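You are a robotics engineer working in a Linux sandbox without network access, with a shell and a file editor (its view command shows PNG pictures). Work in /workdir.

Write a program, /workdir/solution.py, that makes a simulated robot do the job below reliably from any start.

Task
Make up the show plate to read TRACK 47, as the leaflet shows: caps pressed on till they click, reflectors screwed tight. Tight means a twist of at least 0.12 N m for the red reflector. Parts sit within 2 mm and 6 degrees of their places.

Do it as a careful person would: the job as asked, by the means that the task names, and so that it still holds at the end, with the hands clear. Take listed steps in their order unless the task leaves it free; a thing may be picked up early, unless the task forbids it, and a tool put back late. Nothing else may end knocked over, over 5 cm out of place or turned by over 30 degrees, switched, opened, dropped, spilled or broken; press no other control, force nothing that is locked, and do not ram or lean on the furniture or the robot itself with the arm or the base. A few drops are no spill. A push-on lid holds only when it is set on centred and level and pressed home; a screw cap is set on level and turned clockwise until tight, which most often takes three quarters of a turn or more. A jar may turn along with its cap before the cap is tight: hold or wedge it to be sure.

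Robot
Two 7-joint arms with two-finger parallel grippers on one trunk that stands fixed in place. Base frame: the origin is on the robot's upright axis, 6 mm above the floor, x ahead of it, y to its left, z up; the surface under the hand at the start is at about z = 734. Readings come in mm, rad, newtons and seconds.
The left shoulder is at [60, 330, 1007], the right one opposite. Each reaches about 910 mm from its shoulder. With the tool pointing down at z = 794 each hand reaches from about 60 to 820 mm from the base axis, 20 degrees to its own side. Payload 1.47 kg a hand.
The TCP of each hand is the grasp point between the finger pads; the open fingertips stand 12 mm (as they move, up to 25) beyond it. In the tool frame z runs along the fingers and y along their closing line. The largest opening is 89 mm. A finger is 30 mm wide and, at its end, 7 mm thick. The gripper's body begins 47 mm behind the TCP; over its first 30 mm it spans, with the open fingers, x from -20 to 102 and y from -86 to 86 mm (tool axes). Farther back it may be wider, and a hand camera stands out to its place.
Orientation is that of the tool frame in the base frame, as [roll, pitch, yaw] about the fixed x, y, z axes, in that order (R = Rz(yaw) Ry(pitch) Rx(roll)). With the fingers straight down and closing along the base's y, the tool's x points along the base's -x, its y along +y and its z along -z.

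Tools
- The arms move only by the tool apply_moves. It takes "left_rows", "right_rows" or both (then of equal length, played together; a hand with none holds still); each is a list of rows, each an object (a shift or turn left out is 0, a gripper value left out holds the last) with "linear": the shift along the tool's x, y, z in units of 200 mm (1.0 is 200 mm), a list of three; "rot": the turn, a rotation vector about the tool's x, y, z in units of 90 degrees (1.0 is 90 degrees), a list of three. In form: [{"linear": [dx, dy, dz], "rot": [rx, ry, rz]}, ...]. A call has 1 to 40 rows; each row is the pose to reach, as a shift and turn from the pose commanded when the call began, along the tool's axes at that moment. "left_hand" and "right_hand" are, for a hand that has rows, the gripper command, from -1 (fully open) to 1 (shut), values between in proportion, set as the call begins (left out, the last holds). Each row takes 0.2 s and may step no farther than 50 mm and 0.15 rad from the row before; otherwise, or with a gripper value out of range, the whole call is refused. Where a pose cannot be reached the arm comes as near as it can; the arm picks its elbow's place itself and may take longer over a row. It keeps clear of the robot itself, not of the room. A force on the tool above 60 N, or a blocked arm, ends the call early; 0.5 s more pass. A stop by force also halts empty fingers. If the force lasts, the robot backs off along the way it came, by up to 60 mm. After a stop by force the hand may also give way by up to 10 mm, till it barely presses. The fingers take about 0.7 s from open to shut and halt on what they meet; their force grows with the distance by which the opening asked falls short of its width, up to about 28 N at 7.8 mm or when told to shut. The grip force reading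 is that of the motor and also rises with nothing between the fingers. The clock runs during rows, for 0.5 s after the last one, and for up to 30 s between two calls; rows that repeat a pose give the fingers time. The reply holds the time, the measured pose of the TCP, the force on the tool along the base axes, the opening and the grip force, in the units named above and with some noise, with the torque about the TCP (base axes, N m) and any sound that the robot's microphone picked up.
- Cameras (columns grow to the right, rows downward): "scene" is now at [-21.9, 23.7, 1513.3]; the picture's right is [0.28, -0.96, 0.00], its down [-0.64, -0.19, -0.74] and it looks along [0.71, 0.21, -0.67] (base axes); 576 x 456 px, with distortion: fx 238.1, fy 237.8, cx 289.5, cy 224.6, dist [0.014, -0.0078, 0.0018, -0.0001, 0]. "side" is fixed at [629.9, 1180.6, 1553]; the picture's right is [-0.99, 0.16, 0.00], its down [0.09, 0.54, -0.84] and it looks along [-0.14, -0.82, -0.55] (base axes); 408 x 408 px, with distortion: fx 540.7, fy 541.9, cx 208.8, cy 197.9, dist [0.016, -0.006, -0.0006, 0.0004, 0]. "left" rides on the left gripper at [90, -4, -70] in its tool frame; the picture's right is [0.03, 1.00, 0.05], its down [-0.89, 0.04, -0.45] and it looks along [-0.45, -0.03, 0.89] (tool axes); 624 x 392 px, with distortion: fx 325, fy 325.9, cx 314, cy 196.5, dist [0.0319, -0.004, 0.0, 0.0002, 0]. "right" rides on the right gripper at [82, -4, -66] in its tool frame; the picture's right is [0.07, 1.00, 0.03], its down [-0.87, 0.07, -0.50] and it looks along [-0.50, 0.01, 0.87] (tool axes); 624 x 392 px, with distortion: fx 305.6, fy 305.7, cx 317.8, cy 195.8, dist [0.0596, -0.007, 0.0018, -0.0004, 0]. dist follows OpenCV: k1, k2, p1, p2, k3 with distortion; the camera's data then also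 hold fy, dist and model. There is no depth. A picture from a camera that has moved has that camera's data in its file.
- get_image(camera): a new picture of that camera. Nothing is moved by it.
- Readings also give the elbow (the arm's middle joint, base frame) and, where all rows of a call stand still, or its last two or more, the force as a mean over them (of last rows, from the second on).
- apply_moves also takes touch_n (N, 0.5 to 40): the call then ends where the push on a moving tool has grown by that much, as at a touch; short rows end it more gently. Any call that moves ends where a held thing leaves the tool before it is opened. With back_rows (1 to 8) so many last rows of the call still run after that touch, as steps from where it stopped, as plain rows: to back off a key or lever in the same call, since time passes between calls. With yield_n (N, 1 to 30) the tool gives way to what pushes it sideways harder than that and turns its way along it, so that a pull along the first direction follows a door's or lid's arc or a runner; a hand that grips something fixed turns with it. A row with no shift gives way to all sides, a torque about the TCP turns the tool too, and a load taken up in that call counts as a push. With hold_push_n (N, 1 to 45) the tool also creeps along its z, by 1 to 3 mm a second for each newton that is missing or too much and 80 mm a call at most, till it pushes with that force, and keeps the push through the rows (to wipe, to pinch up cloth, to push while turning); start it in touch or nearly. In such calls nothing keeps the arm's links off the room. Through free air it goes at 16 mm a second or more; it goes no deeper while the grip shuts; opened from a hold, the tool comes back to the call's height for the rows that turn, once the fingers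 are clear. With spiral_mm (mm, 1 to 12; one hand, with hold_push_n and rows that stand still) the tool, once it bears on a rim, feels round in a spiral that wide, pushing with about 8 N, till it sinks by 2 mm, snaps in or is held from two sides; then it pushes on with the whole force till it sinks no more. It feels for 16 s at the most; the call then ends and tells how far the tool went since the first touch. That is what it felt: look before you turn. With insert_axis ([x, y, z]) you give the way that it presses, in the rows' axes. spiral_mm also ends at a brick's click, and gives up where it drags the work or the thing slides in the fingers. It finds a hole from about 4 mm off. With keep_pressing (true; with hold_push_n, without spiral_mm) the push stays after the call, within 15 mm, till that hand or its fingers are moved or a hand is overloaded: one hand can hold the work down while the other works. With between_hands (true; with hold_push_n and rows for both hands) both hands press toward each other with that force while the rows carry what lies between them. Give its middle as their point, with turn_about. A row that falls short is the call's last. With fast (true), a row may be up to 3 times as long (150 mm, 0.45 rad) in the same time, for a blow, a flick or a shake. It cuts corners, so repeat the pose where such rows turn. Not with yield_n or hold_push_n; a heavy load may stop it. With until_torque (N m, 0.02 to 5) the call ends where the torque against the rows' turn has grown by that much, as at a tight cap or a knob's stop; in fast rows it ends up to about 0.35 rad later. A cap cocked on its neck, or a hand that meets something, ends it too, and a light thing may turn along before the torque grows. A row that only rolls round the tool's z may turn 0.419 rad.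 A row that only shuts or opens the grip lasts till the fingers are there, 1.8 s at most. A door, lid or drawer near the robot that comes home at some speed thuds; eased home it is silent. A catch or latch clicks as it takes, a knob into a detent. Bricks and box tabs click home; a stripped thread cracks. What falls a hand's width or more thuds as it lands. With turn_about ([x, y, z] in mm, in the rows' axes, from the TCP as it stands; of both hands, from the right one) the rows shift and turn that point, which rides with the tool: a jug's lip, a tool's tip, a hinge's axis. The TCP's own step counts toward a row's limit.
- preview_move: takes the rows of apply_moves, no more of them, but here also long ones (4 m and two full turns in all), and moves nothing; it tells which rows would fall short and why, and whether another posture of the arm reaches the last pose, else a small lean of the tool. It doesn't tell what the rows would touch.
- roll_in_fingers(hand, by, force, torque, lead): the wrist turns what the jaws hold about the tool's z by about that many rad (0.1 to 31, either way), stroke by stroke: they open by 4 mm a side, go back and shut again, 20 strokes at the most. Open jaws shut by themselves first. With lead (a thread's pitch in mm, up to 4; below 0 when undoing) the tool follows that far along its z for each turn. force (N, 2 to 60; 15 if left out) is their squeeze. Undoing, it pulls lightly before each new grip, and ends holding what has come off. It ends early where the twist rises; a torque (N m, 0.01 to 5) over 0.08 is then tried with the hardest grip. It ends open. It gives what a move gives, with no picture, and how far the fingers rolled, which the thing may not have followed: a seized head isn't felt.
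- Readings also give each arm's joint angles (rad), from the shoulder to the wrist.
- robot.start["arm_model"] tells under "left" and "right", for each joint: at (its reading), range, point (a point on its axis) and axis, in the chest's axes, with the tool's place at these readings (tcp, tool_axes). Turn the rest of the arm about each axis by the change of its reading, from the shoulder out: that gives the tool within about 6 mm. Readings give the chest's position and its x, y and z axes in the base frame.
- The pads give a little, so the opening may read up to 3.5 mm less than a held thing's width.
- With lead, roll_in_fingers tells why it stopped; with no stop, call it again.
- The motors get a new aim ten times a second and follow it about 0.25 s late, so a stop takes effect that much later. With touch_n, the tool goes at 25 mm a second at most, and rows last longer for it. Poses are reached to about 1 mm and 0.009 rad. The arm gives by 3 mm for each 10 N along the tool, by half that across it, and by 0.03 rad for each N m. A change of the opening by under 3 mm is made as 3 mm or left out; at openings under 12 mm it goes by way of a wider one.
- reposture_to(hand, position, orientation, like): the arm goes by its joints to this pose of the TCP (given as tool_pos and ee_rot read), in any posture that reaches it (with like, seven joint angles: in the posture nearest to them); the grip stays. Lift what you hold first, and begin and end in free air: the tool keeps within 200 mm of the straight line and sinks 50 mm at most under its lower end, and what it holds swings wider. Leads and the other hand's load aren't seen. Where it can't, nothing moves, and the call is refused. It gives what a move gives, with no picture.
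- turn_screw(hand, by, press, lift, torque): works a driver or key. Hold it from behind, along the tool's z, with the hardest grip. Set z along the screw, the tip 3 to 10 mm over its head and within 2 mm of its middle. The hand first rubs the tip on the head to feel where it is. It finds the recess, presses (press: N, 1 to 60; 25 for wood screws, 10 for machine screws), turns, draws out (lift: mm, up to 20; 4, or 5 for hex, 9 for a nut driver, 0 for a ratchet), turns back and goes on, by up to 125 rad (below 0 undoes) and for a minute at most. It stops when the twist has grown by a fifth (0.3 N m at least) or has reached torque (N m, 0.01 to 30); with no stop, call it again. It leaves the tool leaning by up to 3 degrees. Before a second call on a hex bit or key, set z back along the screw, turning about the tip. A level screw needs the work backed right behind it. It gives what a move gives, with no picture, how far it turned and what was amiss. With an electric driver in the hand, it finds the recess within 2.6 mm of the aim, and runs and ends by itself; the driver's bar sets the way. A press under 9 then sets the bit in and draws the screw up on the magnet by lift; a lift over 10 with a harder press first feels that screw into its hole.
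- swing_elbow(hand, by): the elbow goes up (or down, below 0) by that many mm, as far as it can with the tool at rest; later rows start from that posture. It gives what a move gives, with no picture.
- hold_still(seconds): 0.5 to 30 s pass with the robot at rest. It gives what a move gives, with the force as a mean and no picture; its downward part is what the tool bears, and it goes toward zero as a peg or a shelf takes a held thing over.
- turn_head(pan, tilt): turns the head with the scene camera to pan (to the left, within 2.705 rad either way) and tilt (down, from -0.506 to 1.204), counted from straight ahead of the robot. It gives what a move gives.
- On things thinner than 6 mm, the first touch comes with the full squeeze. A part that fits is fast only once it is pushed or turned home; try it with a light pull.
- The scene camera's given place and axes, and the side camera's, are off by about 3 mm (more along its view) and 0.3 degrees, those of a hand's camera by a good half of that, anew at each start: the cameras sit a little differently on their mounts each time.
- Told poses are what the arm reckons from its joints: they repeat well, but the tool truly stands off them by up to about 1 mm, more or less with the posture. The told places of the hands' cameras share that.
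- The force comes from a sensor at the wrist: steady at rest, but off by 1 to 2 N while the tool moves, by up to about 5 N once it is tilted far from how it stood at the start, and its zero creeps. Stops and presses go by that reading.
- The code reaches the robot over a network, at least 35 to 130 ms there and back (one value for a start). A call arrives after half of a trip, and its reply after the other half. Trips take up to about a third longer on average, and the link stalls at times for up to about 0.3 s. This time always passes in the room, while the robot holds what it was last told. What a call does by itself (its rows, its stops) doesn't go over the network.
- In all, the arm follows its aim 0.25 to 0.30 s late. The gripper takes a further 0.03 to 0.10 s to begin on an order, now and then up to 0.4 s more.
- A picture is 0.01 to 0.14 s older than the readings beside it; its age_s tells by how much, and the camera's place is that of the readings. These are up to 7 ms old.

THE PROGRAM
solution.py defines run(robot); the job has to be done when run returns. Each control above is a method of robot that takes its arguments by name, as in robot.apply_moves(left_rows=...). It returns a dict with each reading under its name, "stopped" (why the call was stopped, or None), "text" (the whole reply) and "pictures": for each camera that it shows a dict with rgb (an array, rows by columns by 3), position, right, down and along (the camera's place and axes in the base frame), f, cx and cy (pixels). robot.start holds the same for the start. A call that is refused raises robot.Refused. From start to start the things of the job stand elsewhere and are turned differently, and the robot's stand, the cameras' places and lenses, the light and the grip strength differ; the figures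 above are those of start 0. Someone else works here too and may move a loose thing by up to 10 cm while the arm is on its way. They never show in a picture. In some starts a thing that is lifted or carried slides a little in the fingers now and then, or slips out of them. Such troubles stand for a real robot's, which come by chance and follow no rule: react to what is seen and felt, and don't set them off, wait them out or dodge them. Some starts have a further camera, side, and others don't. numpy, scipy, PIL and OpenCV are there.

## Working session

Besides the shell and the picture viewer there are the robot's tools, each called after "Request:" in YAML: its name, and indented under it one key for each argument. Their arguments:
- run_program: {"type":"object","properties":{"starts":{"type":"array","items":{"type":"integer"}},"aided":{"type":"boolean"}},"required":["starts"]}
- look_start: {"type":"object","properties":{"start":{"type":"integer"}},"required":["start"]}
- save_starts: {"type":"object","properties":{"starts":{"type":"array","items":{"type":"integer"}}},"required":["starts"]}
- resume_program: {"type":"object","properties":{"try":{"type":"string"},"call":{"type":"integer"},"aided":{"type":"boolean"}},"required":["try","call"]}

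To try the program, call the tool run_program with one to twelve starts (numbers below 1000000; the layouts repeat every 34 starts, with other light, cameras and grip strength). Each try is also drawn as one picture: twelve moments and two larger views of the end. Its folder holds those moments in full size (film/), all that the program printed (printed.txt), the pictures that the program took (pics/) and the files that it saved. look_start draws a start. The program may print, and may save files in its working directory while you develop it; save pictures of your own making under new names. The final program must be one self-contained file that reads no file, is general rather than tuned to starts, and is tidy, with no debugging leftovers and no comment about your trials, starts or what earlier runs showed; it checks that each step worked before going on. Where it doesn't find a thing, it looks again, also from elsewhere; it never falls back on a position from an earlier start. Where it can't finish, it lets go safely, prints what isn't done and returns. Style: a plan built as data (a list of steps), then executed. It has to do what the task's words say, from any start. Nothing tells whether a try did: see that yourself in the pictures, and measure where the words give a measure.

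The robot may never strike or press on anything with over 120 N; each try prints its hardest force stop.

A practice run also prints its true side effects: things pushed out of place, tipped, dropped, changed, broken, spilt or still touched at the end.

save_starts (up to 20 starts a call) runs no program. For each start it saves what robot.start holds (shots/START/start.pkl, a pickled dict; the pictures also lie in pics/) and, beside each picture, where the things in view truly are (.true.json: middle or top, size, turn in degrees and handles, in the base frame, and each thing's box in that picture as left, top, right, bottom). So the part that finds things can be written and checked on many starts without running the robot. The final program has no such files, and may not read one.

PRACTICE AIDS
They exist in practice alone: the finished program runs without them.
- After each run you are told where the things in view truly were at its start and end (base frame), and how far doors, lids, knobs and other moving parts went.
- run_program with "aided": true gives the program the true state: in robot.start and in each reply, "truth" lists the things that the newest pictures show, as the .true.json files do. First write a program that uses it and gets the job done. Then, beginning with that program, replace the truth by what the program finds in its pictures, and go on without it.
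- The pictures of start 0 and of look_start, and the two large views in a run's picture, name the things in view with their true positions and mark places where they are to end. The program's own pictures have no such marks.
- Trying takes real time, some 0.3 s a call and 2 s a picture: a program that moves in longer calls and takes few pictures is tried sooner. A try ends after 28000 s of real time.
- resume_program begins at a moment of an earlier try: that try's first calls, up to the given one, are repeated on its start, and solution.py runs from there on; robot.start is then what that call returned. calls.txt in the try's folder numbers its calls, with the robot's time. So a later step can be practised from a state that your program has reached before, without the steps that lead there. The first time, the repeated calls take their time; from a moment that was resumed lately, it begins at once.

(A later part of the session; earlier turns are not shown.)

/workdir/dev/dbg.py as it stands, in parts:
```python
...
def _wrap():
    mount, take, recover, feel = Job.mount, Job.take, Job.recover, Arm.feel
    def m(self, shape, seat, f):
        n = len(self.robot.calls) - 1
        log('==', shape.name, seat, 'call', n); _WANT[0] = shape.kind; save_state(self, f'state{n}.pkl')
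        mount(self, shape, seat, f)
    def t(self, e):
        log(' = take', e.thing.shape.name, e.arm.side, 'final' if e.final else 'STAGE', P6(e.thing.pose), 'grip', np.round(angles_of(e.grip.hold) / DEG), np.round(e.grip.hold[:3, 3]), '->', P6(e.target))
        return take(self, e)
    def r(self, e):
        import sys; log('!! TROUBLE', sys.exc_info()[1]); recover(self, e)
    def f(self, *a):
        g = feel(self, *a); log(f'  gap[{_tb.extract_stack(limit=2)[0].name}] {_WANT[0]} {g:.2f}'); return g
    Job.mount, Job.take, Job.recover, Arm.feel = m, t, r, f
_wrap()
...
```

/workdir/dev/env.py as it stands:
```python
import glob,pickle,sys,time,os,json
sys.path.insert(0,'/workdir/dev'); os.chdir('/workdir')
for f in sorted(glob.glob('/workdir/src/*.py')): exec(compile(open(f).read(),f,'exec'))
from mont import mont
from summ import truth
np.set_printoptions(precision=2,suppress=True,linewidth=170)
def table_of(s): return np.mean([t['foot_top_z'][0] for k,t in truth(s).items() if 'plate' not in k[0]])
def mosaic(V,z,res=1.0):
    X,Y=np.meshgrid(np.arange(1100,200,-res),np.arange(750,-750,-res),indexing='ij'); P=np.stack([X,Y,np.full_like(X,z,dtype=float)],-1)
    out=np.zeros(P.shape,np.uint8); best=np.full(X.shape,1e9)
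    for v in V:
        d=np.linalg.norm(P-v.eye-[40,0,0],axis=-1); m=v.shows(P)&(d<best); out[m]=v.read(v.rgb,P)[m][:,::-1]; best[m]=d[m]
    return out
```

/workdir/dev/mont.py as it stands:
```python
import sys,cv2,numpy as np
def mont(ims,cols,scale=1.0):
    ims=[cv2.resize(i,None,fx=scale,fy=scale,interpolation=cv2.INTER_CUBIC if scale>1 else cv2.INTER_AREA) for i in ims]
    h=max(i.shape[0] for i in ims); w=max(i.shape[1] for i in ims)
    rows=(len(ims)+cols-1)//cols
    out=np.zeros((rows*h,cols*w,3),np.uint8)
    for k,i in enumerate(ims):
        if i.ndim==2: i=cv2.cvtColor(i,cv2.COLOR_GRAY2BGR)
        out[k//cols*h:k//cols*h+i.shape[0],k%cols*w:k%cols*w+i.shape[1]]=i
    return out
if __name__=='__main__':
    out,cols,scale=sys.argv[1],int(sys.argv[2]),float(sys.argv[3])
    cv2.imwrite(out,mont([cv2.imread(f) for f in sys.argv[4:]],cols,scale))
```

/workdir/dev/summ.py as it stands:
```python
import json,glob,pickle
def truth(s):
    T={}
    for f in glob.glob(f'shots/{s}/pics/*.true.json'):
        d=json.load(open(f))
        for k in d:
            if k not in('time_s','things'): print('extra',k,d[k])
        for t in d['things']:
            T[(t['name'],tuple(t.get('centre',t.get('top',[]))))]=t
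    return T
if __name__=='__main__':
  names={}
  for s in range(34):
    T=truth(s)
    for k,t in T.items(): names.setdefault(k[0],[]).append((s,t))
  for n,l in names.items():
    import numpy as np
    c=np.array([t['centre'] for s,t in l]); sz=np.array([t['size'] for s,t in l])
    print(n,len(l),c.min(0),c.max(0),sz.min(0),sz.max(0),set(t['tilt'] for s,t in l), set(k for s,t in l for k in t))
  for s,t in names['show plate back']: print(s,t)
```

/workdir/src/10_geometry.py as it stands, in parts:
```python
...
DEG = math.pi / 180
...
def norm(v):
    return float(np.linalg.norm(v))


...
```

View /workdir/runs/021_start3/film.png

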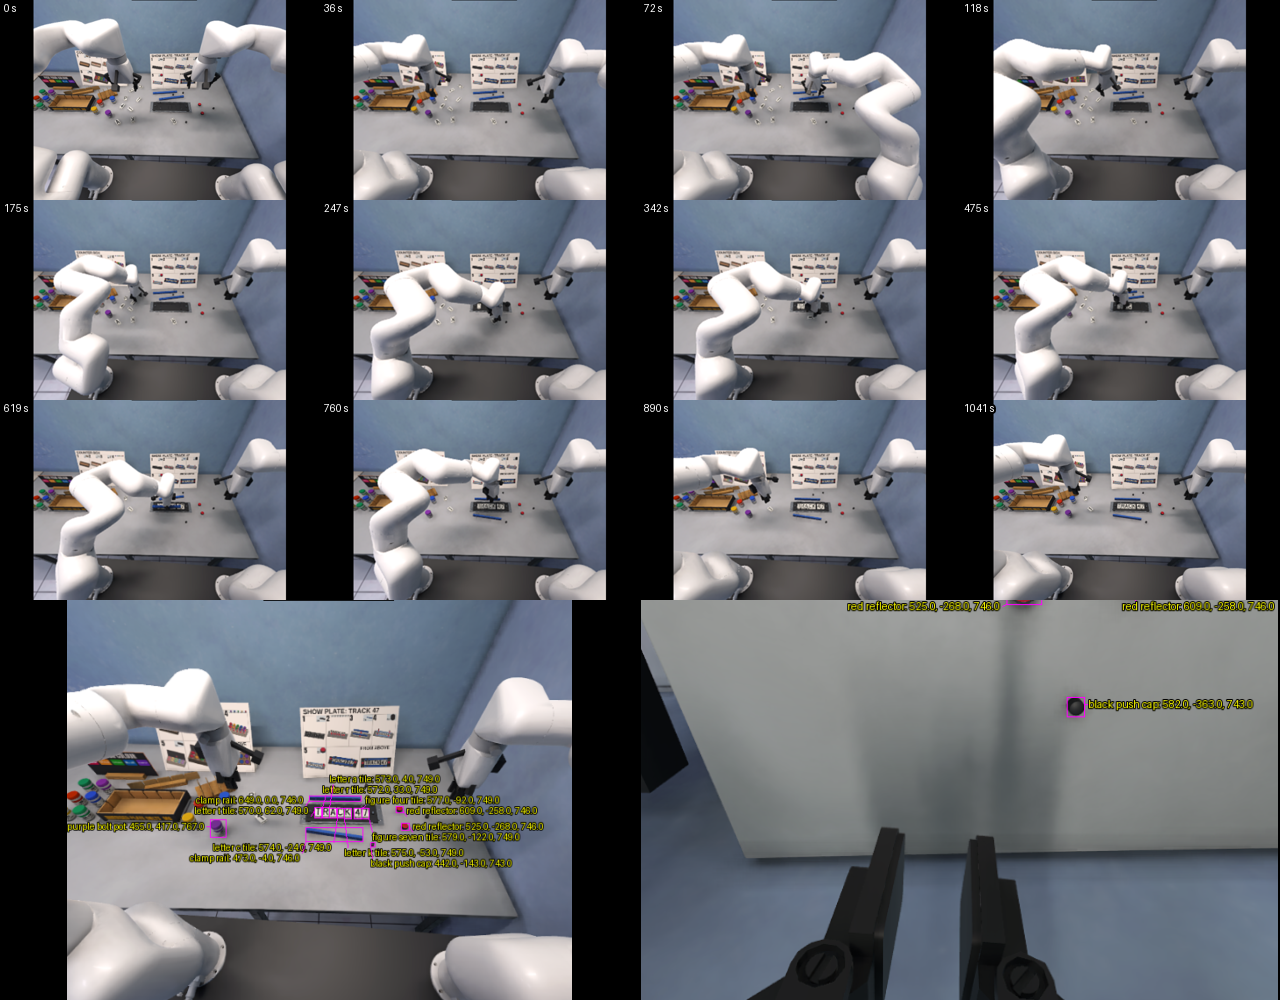

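```bash
cd /workdir && sed -i 's/^    Job.mount, Job.take, Job.recover, Arm.feel = m, t, r, f/&\n    PLAN[:] = [s._replace(action=m) if s.action is mount else s for s in PLAN]/' dev/dbg.py; grep -h 'held_pose\|misfit\|gap.ins\|gap.set' runs/021_start3/log.txt | cut -c1-90 | sed 's/ at .*//'; echo; grep -h 'misfit\|gap.ins\|gap.touch_top\|REFL\|heard\|roll_\|!!' runs/021_start2/log.txt | sed 's/ at .*//; s/{.*}//' | cut -c1-170
```

```text
  fit[held_pose] tile T share 0.62/139 d [-0.09 -0.06  0.2 ] [0.1 1.4 0.1]
  fit[held_pose] tile T share 0.77/139 d [ 0.19  0.08 -0.23] [ 0.1 -1.3  0. ]
  gap[insert] ? 0.56
  fit[misfit] tile T share 0.83/167 d [-0.42 -0.19  0.29] [ 0.2  0.2 -0.1]
  fit[held_pose] tile R share 0.61/205 d [-0.16  0.02  0.14] [ 0.1  0.  -0. ]
  fit[held_pose] tile R share 0.67/205 d [-0.14 -0.    0.13] [0. 0. 0.]
  gap[insert] ? 0.28
  fit[misfit] tile R share 0.87/233 d [0.39 0.14 0.  ] [ 0.4 -0.2 -0.2]
  gap[set_down] ? -0.36
  fit[held_pose] tile A share 0.51/166 d [ 0.55  0.18 -0.14] [ 0.  -0.3  0. ]
  fit[held_pose] tile A share 0.55/166 d [ 0.   -0.01 -0.04] [ 0.  -0.2  0. ]
  gap[insert] ? 4.18
  gap[insert] ? 0.38
  fit[misfit] tile A share 0.90/193 d [-0.33 -0.15  0.23] [-0.1  0.1  0.2]
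  gap[set_down] ? 0.91
  fit[held_pose] tile C share 0.43/184 d [ 0.19 -0.01  0.11] [-0.   0.7 -0. ]
  fit[held_pose] tile C share 0.54/184 d [ 0.13 -0.    0.  ] [ 0.  -0.2  0. ]
  gap[insert] ? 1.08
  fit[misfit] tile C share 0.93/210 d [-0.28 -0.32  0.69] [ 0.2 -0.1 -0.1]
  fit[held_pose] tile K share 0.49/185 d [0.05 0.03 0.1 ] [-0.   0.7 -0. ]
  fit[held_pose] tile K share 0.44/185 d [ 0.16  0.04 -0.01] [-0.  -0.3 -0. ]
  gap[insert] ? 0.53
  fit[misfit] tile K share 0.85/211 d [-0.21 -0.27  0.22] [ 0.2  0.2 -0. ]
  fit[held_pose] tile 4 share 0.53/144 d [-0.06  0.02  0.46] [0.  1.8 0. ]
  fit[held_pose] tile 4 share 0.56/144 d [0.13 0.01 0.16] [0.  0.4 0. ]
  gap[insert] ? 1.96
  fit[misfit] tile 4 share 0.85/172 d [-0.02  0.03  0.06] [0.1 0.  0.2]
  fit[held_pose] tile 7 share 0.69/142 d [ 0.31 -0.08  0.41] [ 0.  -1.8 -0. ]
  fit[held_pose] tile 7 share 0.74/142 d [-0.4   0.   -0.08] [-0.   1.5  0. ]
  gap[insert] ? 3.94
  gap[insert] ? 0.84
  fit[misfit] tile 7 share 0.92/170 d [0.69 0.15 0.59] [-0.1 -0.2 -0.1]
  gap[set_down] ? -0.48

  gap[insert] ? 0.66
  fit[misfit] tile T share 0.80/167 d [-0.38 -0.    0.34] [ 0.1 -0.2  0. ]
  gap[insert] ? 0.86
  fit[misfit] tile R share 0.80/233 d [ 0.04 -0.19  0.29] [ 0.   0.  -0.2]
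  gap[insert] ? 0.91
  fit[misfit] tile A share 0.80/193 d [-0.16  0.85 -0.06] [-0.2 -0.2  0.2]
  gap[insert] ? 0.55
  fit[misfit] tile C share 0.79/210 d [-0.28  0.74  0.21] [ 0.  -0.4  0.1]
  gap[insert] ? 0.87
  fit[misfit] tile K share 0.69/211 d [-0.29  0.68 -0.01] [ 0.1 -0.2  0. ]
  gap[insert] ? 0.79
  fit[misfit] tile 4 share 0.77/172 d [-0.    0.4  -0.34] [ 0.2 -0.2  0.3]
  gap[insert] ? 0.58
  fit[misfit] tile 7 share 0.81/170 d [-0.29  0.18 -0.22] [ 0.  -0.2 -0.1]
  gap[insert] ? 0.98
  fit[misfit] rail share 0.83/150 d [ 0.86  0.74 -1.35] [ 0.   0.4 -0.1]
  gap[insert] ? 0.97
  fit[misfit] rail share 0.83/150 d [-0.33  0.11 -0.84] [0.1 0.5 0.1]
  gap[insert] ? 1.78
  gap[touch_top] ? 1.45
   #415 583.7 apply r 2  [600.2, 118.4, 797.7] F[-5.5, -5.5, 29.7] Tz0.01 w0.0 q3=-0.239 heard: snap
  gap[insert] ? 2.10
  gap[touch_top] ? 1.69
   #480 675.7 apply l 2  [538.5, 116.7, 798.2] F[-7.4, 3.6, 26.5] Tz0.0 w0.0 q3=-0.311 the right forearm leant on something, up to 12 N | heard: snap
!! TROUBLE the cap has moved
  gap[insert] ? 2.21
  gap[touch_top] ? 1.73
   #537 749.3 apply r 2  [607.3, -36.1, 797.7] F[-7.6, -3.5, 30.8] Tz0.02 w0.0 q3=-0.234 heard: snap
  gap[insert] ? 1.97
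  gap[touch_top] ? 1.38
   #574 797.0 apply r 2  [545.2, -38.6, 797.9] F[-5.3, -4.0, 24.3] Tz0.02 w0.0 q3=-0.36 heard: snap
  gap[insert] ? 3.59
   #620 916.1 roll_ l 0  [567.8, 158.8, 790.9] F[-0.4, -0.1, 0.0] Tz0.01 w36.0 q3=0.511 fingers rolled: 14.992 | strokes: 6
   #623 960.5 roll_ l 0  [566.8, 158.7, 789.8] F[-0.3, -0.2, -0.4] Tz0.02 w36.0 q3=0.52 fingers rolled: 9.006 | strokes: 5 | stopped: the twist
  gap[touch_top] ? -0.53
  REFL 0.31 -0.5274523234766093
  gap[insert] ? 4.27
   #663 1066.7 roll_ r 0  [577.3, -79.7, 791.7] F[-0.2, 0.4, -0.1] Tz0.03 w36.0 q3=-0.445 fingers rolled: 14.992 | strokes: 6
   #666 1111.8 roll_ r 0  [576.6, -78.6, 789.8] F[0.0, 0.6, 0.0] Tz0.03 w36.8 q3=-0.318 fingers rolled: 8.709 | strokes: 5 | stopped: the twist
  gap[touch_top] ? -0.87
  REFL 0.30000000000000004 -0.8703224292513596
```

```bash
cd /workdir && grep -c leant runs/021_start*/log.txt; grep -n -m1 -B8 -A2 leant runs/021_start2/log.txt | cut -c1-190; grep leant runs/021_start2/log.txt | tail -2 | cut -c1-190; python3 - <<'P'
import pickle,numpy as np
C=pickle.load(open('runs/021_start2/calls.pkl','rb'))
k=0
for n,c in enumerate(C):
    if not isinstance(c[2],str) and 'leant' in c[2]['text']:
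        k+=1
        if k<3 or k%20==0: print(n,c[2]['right_elbow'],c[2]['right_tool_pos'],c[2]['right_joint angles'],c[2]['left_tool_pos'],c[2]['left_elbow'])
P
```

```text
runs/021_start2/log.txt:273
runs/021_start3/log.txt:0
43-   #43 pic
44-   #44 53.9 apply r 9  [690.1, -300.5, 1010.5] F[0.0, -0.1, 0.2] Tz0.0 w88.8 q3=-0.333 
45-   #45 54.9 apply r 2  [689.8, -300.1, 1010.4] F[0.0, 0.0, 0.1] Tz0.0 w88.8 q3=-0.36 
46-   #46 pic
47-   #47 57.4 apply r 9  [524.6, -217.1, 1010.1] F[-0.1, 0.0, 0.0] Tz0.01 w88.8 q3=-0.386 
48-   #48 58.6 apply r 3  [469.5, -190.1, 1010.2] F[-0.1, -0.1, -0.3] Tz-0.01 w88.8 q3=-0.3 
49-   #49 pic
50-   #50 61.1 apply r 9  [469.7, -272.4, 1009.8] F[0.1, 0.3, 0.0] Tz0.0 w88.8 q3=-0.52 
51:   #51 62.2 apply r 3  [469.6, -297.8, 1009.0] F[-0.2, 0.1, 0.0] Tz0.0 w88.8 q3=-0.578 the right forearm leant on something, up to 20 N
52-   #52 pic
53-   #53 66.9 apply r 9  [532.8, -132.9, 950.6] F[0.6, 0.3, 0.2] Tz-0.01 w88.8 q3=-0.471 the right forearm leant on something, up to 20 N
   #484 682.9 apply l 5  [469.5, 300.4, 1009.7] F[-0.2, 0.1, 0.2] Tz0.01 w0.0 q3=-0.419 the right forearm leant on something, up to 20 N
   #485 685.4 apply r 9 {'right_hand': 0.38} [423.4, -162.0, 877.9] F[0.2, 0.3, 0.1] Tz0.01 w27.6 q3=-0.375 the right forearm leant on something, up to 15 N
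51 [52.9, -373.9, 1300.9] [469.6, -297.8, 1009.0] [0.719, -0.267, -0.578, 2.15, -0.157, 1.223, -1.365] [470.0, 300.7, 1010.0] [52.1, 374.9, 1301.0]
53 [141.9, -274.1, 1288.0] [532.8, -132.9, 950.6] [0.838, 0.173, -0.471, 1.899, 0.086, 1.091, -1.916] [470.0, 300.1, 1010.2] [52.1, 374.9, 1301.0]
105 [52.2, -374.0, 1301.0] [469.9, -298.8, 1009.4] [0.71, -0.267, -0.572, 2.15, -0.155, 1.22, -1.365] [392.4, 32.2, 807.9] [139.0, 259.0, 1285.0]
127 [52.2, -374.0, 1301.0] [469.8, -298.2, 1009.2] [0.71, -0.267, -0.571, 2.152, -0.154, 1.218, -1.363] [598.5, 176.8, 811.7] [238.0, 282.9, 1241.0]
152 [52.2, -374.0, 1301.0] [469.6, -297.8, 1008.6] [0.71, -0.267, -0.571, 2.154, -0.154, 1.218, -1.361] [569.6, 97.1, 811.2] [200.9, 191.9, 1229.8]
177 [52.2, -374.0, 1301.0] [469.6, -297.3, 1008.6] [0.71, -0.267, -0.569, 2.154, -0.154, 1.216, -1.36] [570.6, 73.0, 811.5] [218.8, 218.2, 1231.9]
202 [52.2, -374.0, 1301.0] [469.6, -297.3, 1008.4] [0.709, -0.267, -0.569, 2.154, -0.154, 1.216, -1.361] [448.6, 83.5, 812.0] [157.0, 242.1, 1273.8]
225 [52.2, -374.0, 1301.0] [469.5, -297.3, 1008.4] [0.709, -0.267, -0.569, 2.154, -0.154, 1.216, -1.361] [572.3, 43.1, 792.9] [237.0, 217.0, 1217.8]
251 [52.2, -374.0, 1301.0] [469.5, -297.4, 1008.5] [0.709, -0.267, -0.569, 2.154, -0.154, 1.216, -1.361] [573.9, 17.1, 787.2] [229.9, 187.0, 1204.9]
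276 [52.2, -374.0, 1301.0] [469.5, -297.4, 1008.5] [0.707, -0.267, -0.567, 2.154, -0.152, 1.216, -1.361] [575.5, -16.9, 787.4] [235.0, 178.9, 1195.0]
299 [52.2, -374.0, 1301.0] [469.5, -297.5, 1008.4] [0.707, -0.267, -0.567, 2.154, -0.152, 1.216, -1.361] [413.0, 62.2, 781.4] [171.2, 197.1, 1249.1]
323 [52.2, -374.0, 1301.0] [469.5, -297.5, 1008.5] [0.707, -0.267, -0.567, 2.154, -0.152, 1.216, -1.361] [577.0, -57.7, 776.5] [231.9, 142.0, 1161.1]
348 [52.2, -374.0, 1301.0] [469.6, -297.5, 1008.5] [0.705, -0.267, -0.567, 2.154, -0.152, 1.216, -1.361] [603.3, 42.4, 813.8] [232.0, 187.2, 1203.2]
448 [52.0, -373.8, 1301.1] [469.9, -298.3, 1009.4] [0.712, -0.267, -0.574, 2.149, -0.154, 1.222, -1.365] [469.5, 300.3, 1009.2] [52.2, 373.1, 1301.0]
472 [52.9, -374.1, 1301.1] [470.3, -298.7, 1009.9] [0.712, -0.265, -0.576, 2.147, -0.152, 1.222, -1.365] [537.6, 117.1, 804.9] [195.0, 233.9, 1254.0]
```

View /workdir/runs/021_start2/film.png

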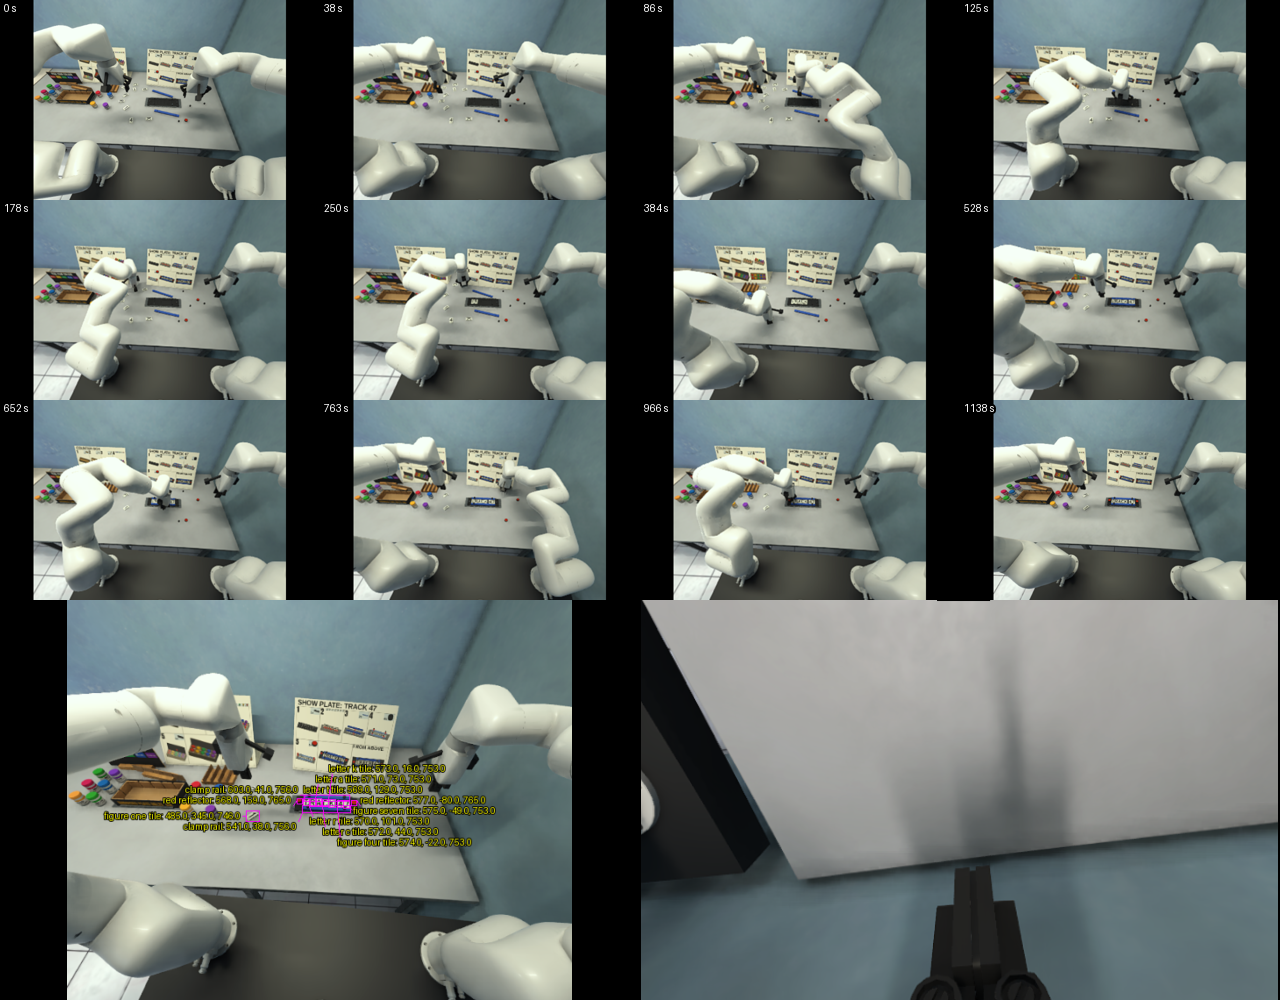

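```bash
cd /workdir && cat dev/ik.py; cat > dev/t1.py <<'P'
from env import *
W=[]
for s in range(34):
    t=[t for k,t in truth(s).items() if 'plate' in k[0]]
    if not t: t=[t for k,t in truth(s+34).items() if 'plate' in k[0]]
    if not t: print('none',s); continue
    t=t[0]; a=(t['yaw']+90)*DEG; W.append((round(t['centre'][1]-510/np.cos(a)+(52-t['centre'][0])*np.tan(a)),s,t['centre'][:2],t['yaw']))
print(sorted(W)[:12])
for d in ('021_start2','021_start3'):
    C=pickle.load(open(f'runs/{d}/calls.pkl','rb')); last=None
    for n,c in enumerate(C):
        r=c[2]
        if not isinstance(r,str) and 'right_elbow' in r and r['right_elbow'][1]<-335 and (last is None or norm(np.subtract(last,r['right_tool_pos']))>20):
            last=r['right_tool_pos']; print(d,n,c[0][:5],r['right_elbow'],last,np.round(r['right_joint angles'],2))
P
python3 dev/t1.py
```

```text
from env import *
def fk(m,q):
    T=np.eye(4); ax=[]; pt=[]
    for k in range(7):
        a=np.array(m['axis'][k]); p=np.array(m['point'][k]); a=a/norm(a)
        ax.append(T[:3,:3]@a); pt.append(carry(T,p)+[0,0,1007])
        R=spin(a*(q[k]-m['at'][k])); T=T@pose(p-R@p,R)
    tool=T@pose(m['tcp'],Rotation.from_matrix(np.array(m['tool_axes']).T).as_matrix()); tool[2,3]+=1007
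    J=np.array([np.r_[np.cross(a,tool[:3,3]-p)/1000,a] for a,p in zip(ax,pt)]).T
    return tool,J,pt[3]
def track(m,q,poses,W=np.ones(7),null=None):
    q=np.array(q,float); E=[]
    for g in poses:
        for it in range(4):
            t,J,e=fk(m,q); d=np.r_[(g[:3,3]-t[:3,3])/1000,spin_of(g[:3,:3]@t[:3,:3].T)]
            Jp=W[:,None]*np.linalg.pinv(J*W); q+=Jp@d*(0.5 if it==0 else 1)
            if null is not None and it==0: q+=(np.eye(7)-Jp@J)@null(q)
        E.append(e)
    return q,np.array(E)
def tool_of(r,s): return pose(r[s+'_tool_pos'],Rotation.from_euler('xyz',r[s+'_ee_rot']).as_matrix())
if __name__=='__main__':
  C=pickle.load(open(sys.argv[1]+'/calls.pkl','rb')); prev=C[0][2]
  for i,c in enumerate(C):
    if c[0]=='apply_moves':
        s='left' if 'left_rows' in c[1] else 'right'; m=C[0][2]['arm_model'][s]
        t=fk(m,prev[s+'_joint angles'])[0]
        P=[t@pose(np.array(r['linear'])*200,spin(np.array(r['rot'])*math.pi/2)) for r in c[1][s+'_rows']]
        q,E=track(m,prev[s+'_joint angles'],P)
        if s=='right': print(i,len(P),round(q[2],3),c[2][s+'_joint angles'][2],E[-1],c[2][s+'_elbow'])
    if c[0]!='get_image': prev=c[2]
none 0
none 7
none 8
none 10
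none 11
none 13
none 14
none 15
none 16
none 17
none 19
none 20
none 22
none 24
none 25
none 26
none 27
none 30
none 31
none 32
none 33
[(-738, 28, [610.0, -177.0], -85.0), (-635, 9, [624.0, -73.0], -85.0), (-628, 4, [636.0, -108.0], -89.0), (-617, 12, [607.0, -56.0], -85.0), (-567, 3, [575.0, -29.0], -87.0), (-547, 23, [629.0, -76.0], -94.0), (-545, 29, [593.0, -35.0], -90.0), (-531, 5, [588.0, -2.0], -88.0), (-500, 1, [585.0, 10.0], -90.0), (-495, 6, [653.0, 26.0], -89.0), (-488, 2, [572.0, 40.0], -88.0), (-480, 21, [578.0, 12.0], -92.0)]
021_start2 0 start [77.9, -368.1, 1302.0] [438.7, -147.0, 1001.3] [ 1.16 -0.24 -0.65  2.13 -0.15  1.2  -2.56]
021_start2 2 repos [47.1, -335.9, 1304.2] [470.2, -300.2, 1010.1] [ 0.16 -0.22 -0.08  2.15 -0.02  1.21 -1.48]
021_start2 48 apply [72.9, -340.2, 1304.0] [469.5, -190.1, 1010.2] [ 0.65 -0.16 -0.3   2.08 -0.05  1.21  0.02]
021_start2 50 apply [55.9, -367.9, 1302.0] [469.7, -272.4, 1009.8] [ 0.71 -0.25 -0.52  2.14 -0.13  1.22 -1.02]
021_start2 51 apply [52.9, -373.9, 1300.9] [469.6, -297.8, 1009.0] [ 0.72 -0.27 -0.58  2.15 -0.16  1.22 -1.36]
021_start3 0 start [119.0, -403.9, 1289.0] [466.2, -156.4, 1068.8] [ 1.72 -0.36 -1.12  1.88 -0.33  1.44 -2.46]
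021_start3 2 repos [46.9, -336.9, 1304.1] [470.0, -300.6, 1009.6] [ 0.17 -0.22 -0.09  2.15 -0.02  1.21 -1.48]
021_start3 48 apply [72.9, -340.1, 1304.0] [469.3, -190.4, 1010.3] [ 0.66 -0.16 -0.31  2.08 -0.05  1.21  0.02]
021_start3 50 apply [56.0, -368.0, 1302.0] [470.2, -273.1, 1010.2] [ 0.72 -0.25 -0.53  2.14 -0.13  1.22 -1.02]
021_start3 51 apply [52.1, -376.1, 1301.1] [470.0, -299.6, 1010.3] [ 0.72 -0.27 -0.58  2.15 -0.16  1.22 -1.36]
021_start3 82 apply [45.0, -373.3, 1301.0] [470.6, -336.2, 1050.4] [ 0.6  -0.28 -0.54  2.04 -0.14  1.34 -1.37]
021_start3 83 apply [47.9, -371.0, 1302.1] [471.1, -336.0, 1010.4] [ 0.6  -0.26 -0.55  2.14 -0.14  1.23 -1.38]
021_start3 586 apply [44.0, -340.0, 1303.8] [418.3, -257.6, 887.1] [ 0.29 -0.24 -0.09  2.54 -0.03  0.84 -1.58]
021_start3 591 repos [43.9, -338.0, 1304.1] [412.9, -234.3, 887.4] [ 0.31 -0.24 -0.05  2.53 -0.01  0.84  0.28]
021_start3 596 apply [39.0, -356.0, 1303.0] [427.7, -253.8, 924.7] [ 0.47 -0.28 -0.26  2.44 -0.09  0.96  0.71]
021_start3 597 apply [38.9, -367.0, 1301.9] [449.0, -294.7, 968.1] [ 0.54 -0.29 -0.41  2.31 -0.13  1.1  -0.32]
021_start3 598 apply [49.1, -376.9, 1301.1] [471.0, -335.7, 1010.1] [ 0.66 -0.27 -0.61  2.15 -0.17  1.23 -1.36]
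021_start3 614 apply [190.1, -345.9, 1273.9] [574.7, -447.0, 887.2] [-0.05  0.28 -0.19  1.93  0.06  0.94 -1.63]
021_start3 617 apply [123.9, -343.1, 1296.9] [499.6, -437.0, 887.1] [-0.03  0.04 -0.21  2.24  0.01  0.86 -0.98]
021_start3 619 apply [108.1, -340.2, 1300.9] [486.2, -408.6, 887.4] [ 0.01 -0.01 -0.19  2.3  -0.    0.85  1.02]
021_start3 620 apply [166.3, -336.8, 1285.0] [552.8, -400.4, 886.3] [ 0.01  0.19 -0.16  2.05  0.04  0.9   1.56]
021_start3 623 apply [174.9, -351.0, 1281.0] [563.0, -424.7, 886.9] [-0.18  0.22 -0.01  2.    0.    0.91 -0.3 ]
021_start3 626 apply [300.0, -358.8, 1181.1] [716.1, -442.0, 887.4] [-0.09  0.77 -0.13  1.16  0.09  1.22 -1.63]
021_start3 627 apply [319.9, -363.0, 1148.9] [739.9, -442.1, 887.8] [-0.1   0.9  -0.12  0.94  0.09  1.31 -1.62]
021_start3 629 apply [183.1, -342.8, 1278.1] [566.8, -439.7, 886.7] [-0.02  0.25 -0.21  1.97  0.06  0.92 -1.46]
021_start3 638 apply [47.0, -339.1, 1304.0] [470.9, -335.9, 1010.4] [ 0.13 -0.22 -0.13  2.15 -0.03  1.21 -1.47]
021_start3 650 apply [18.0, -343.8, 1301.0] [388.3, -448.7, 887.1] [-0.04 -0.31 -0.3   2.59 -0.12  0.85 -1.51]
021_start3 653 apply [47.0, -339.0, 1304.1] [470.9, -335.5, 1010.1] [ 0.13 -0.22 -0.13  2.15 -0.04  1.21 -1.47]
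```

```bash
cd /workdir && python3 - <<'P'
import pickle,numpy as np
C=pickle.load(open('runs/021_start3/calls.pkl','rb'))
print(C[0][2]['arm_model']['right']['range'],C[0][2]['arm_model']['left']['range'])
seen=set()
for n in range(436,480):
    for t in C[n][2].get('truth',[]):
        if 'rail' in t['name'] and str(t) not in seen: seen.add(str(t)); print(n,C[n][0],t)
P
dev/V 021_start3 436 476
```

```text
[[-3.05433, 3.05433], [-2.02458, 2.05949], [-3.05433, 3.05433], [-0.05236, 3.15905], [-3.05433, 3.05433], [-1.65806, 3.10669], [-3.05433, 3.05433]] [[-3.05433, 3.05433], [-2.02458, 2.05949], [-3.05433, 3.05433], [-0.05236, 3.15905], [-3.05433, 3.05433], [-1.65806, 3.10669], [-3.05433, 3.05433]]
436 apply_moves {'name': 'clamp rail', 'centre': [670.0, -35.0, 742.0], 'size': [211.0, 18.0, 11.0], 'yaw': -77.0, 'tilt': 0, 'foot_top_z': [737.0, 748.0]}
436 apply_moves {'name': 'clamp rail', 'centre': [476.0, -3.0, 742.0], 'size': [211.0, 18.0, 11.0], 'yaw': -87.0, 'tilt': 0, 'foot_top_z': [737.0, 748.0]}
441 apply_moves {'name': 'clamp rail', 'centre': [473.0, -4.0, 746.0], 'size': [211.0, 18.0, 11.0], 'yaw': -96.0, 'tilt': 90, 'foot_top_z': [737.0, 755.0]}
461 apply_moves {'name': 'clamp rail', 'centre': [670.0, -34.0, 742.0], 'size': [211.0, 18.0, 11.0], 'yaw': -77.0, 'tilt': 0, 'foot_top_z': [737.0, 748.0]}
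462 apply_moves {'name': 'clamp rail', 'centre': [675.0, -33.0, 785.0], 'size': [211.0, 18.0, 11.0], 'yaw': -77.0, 'tilt': 0, 'foot_top_z': [779.0, 790.0]}
463 apply_moves {'name': 'clamp rail', 'centre': [649.0, 0.0, 746.0], 'size': [211.0, 18.0, 11.0], 'yaw': -88.0, 'tilt': 90, 'foot_top_z': [737.0, 755.0]}
```

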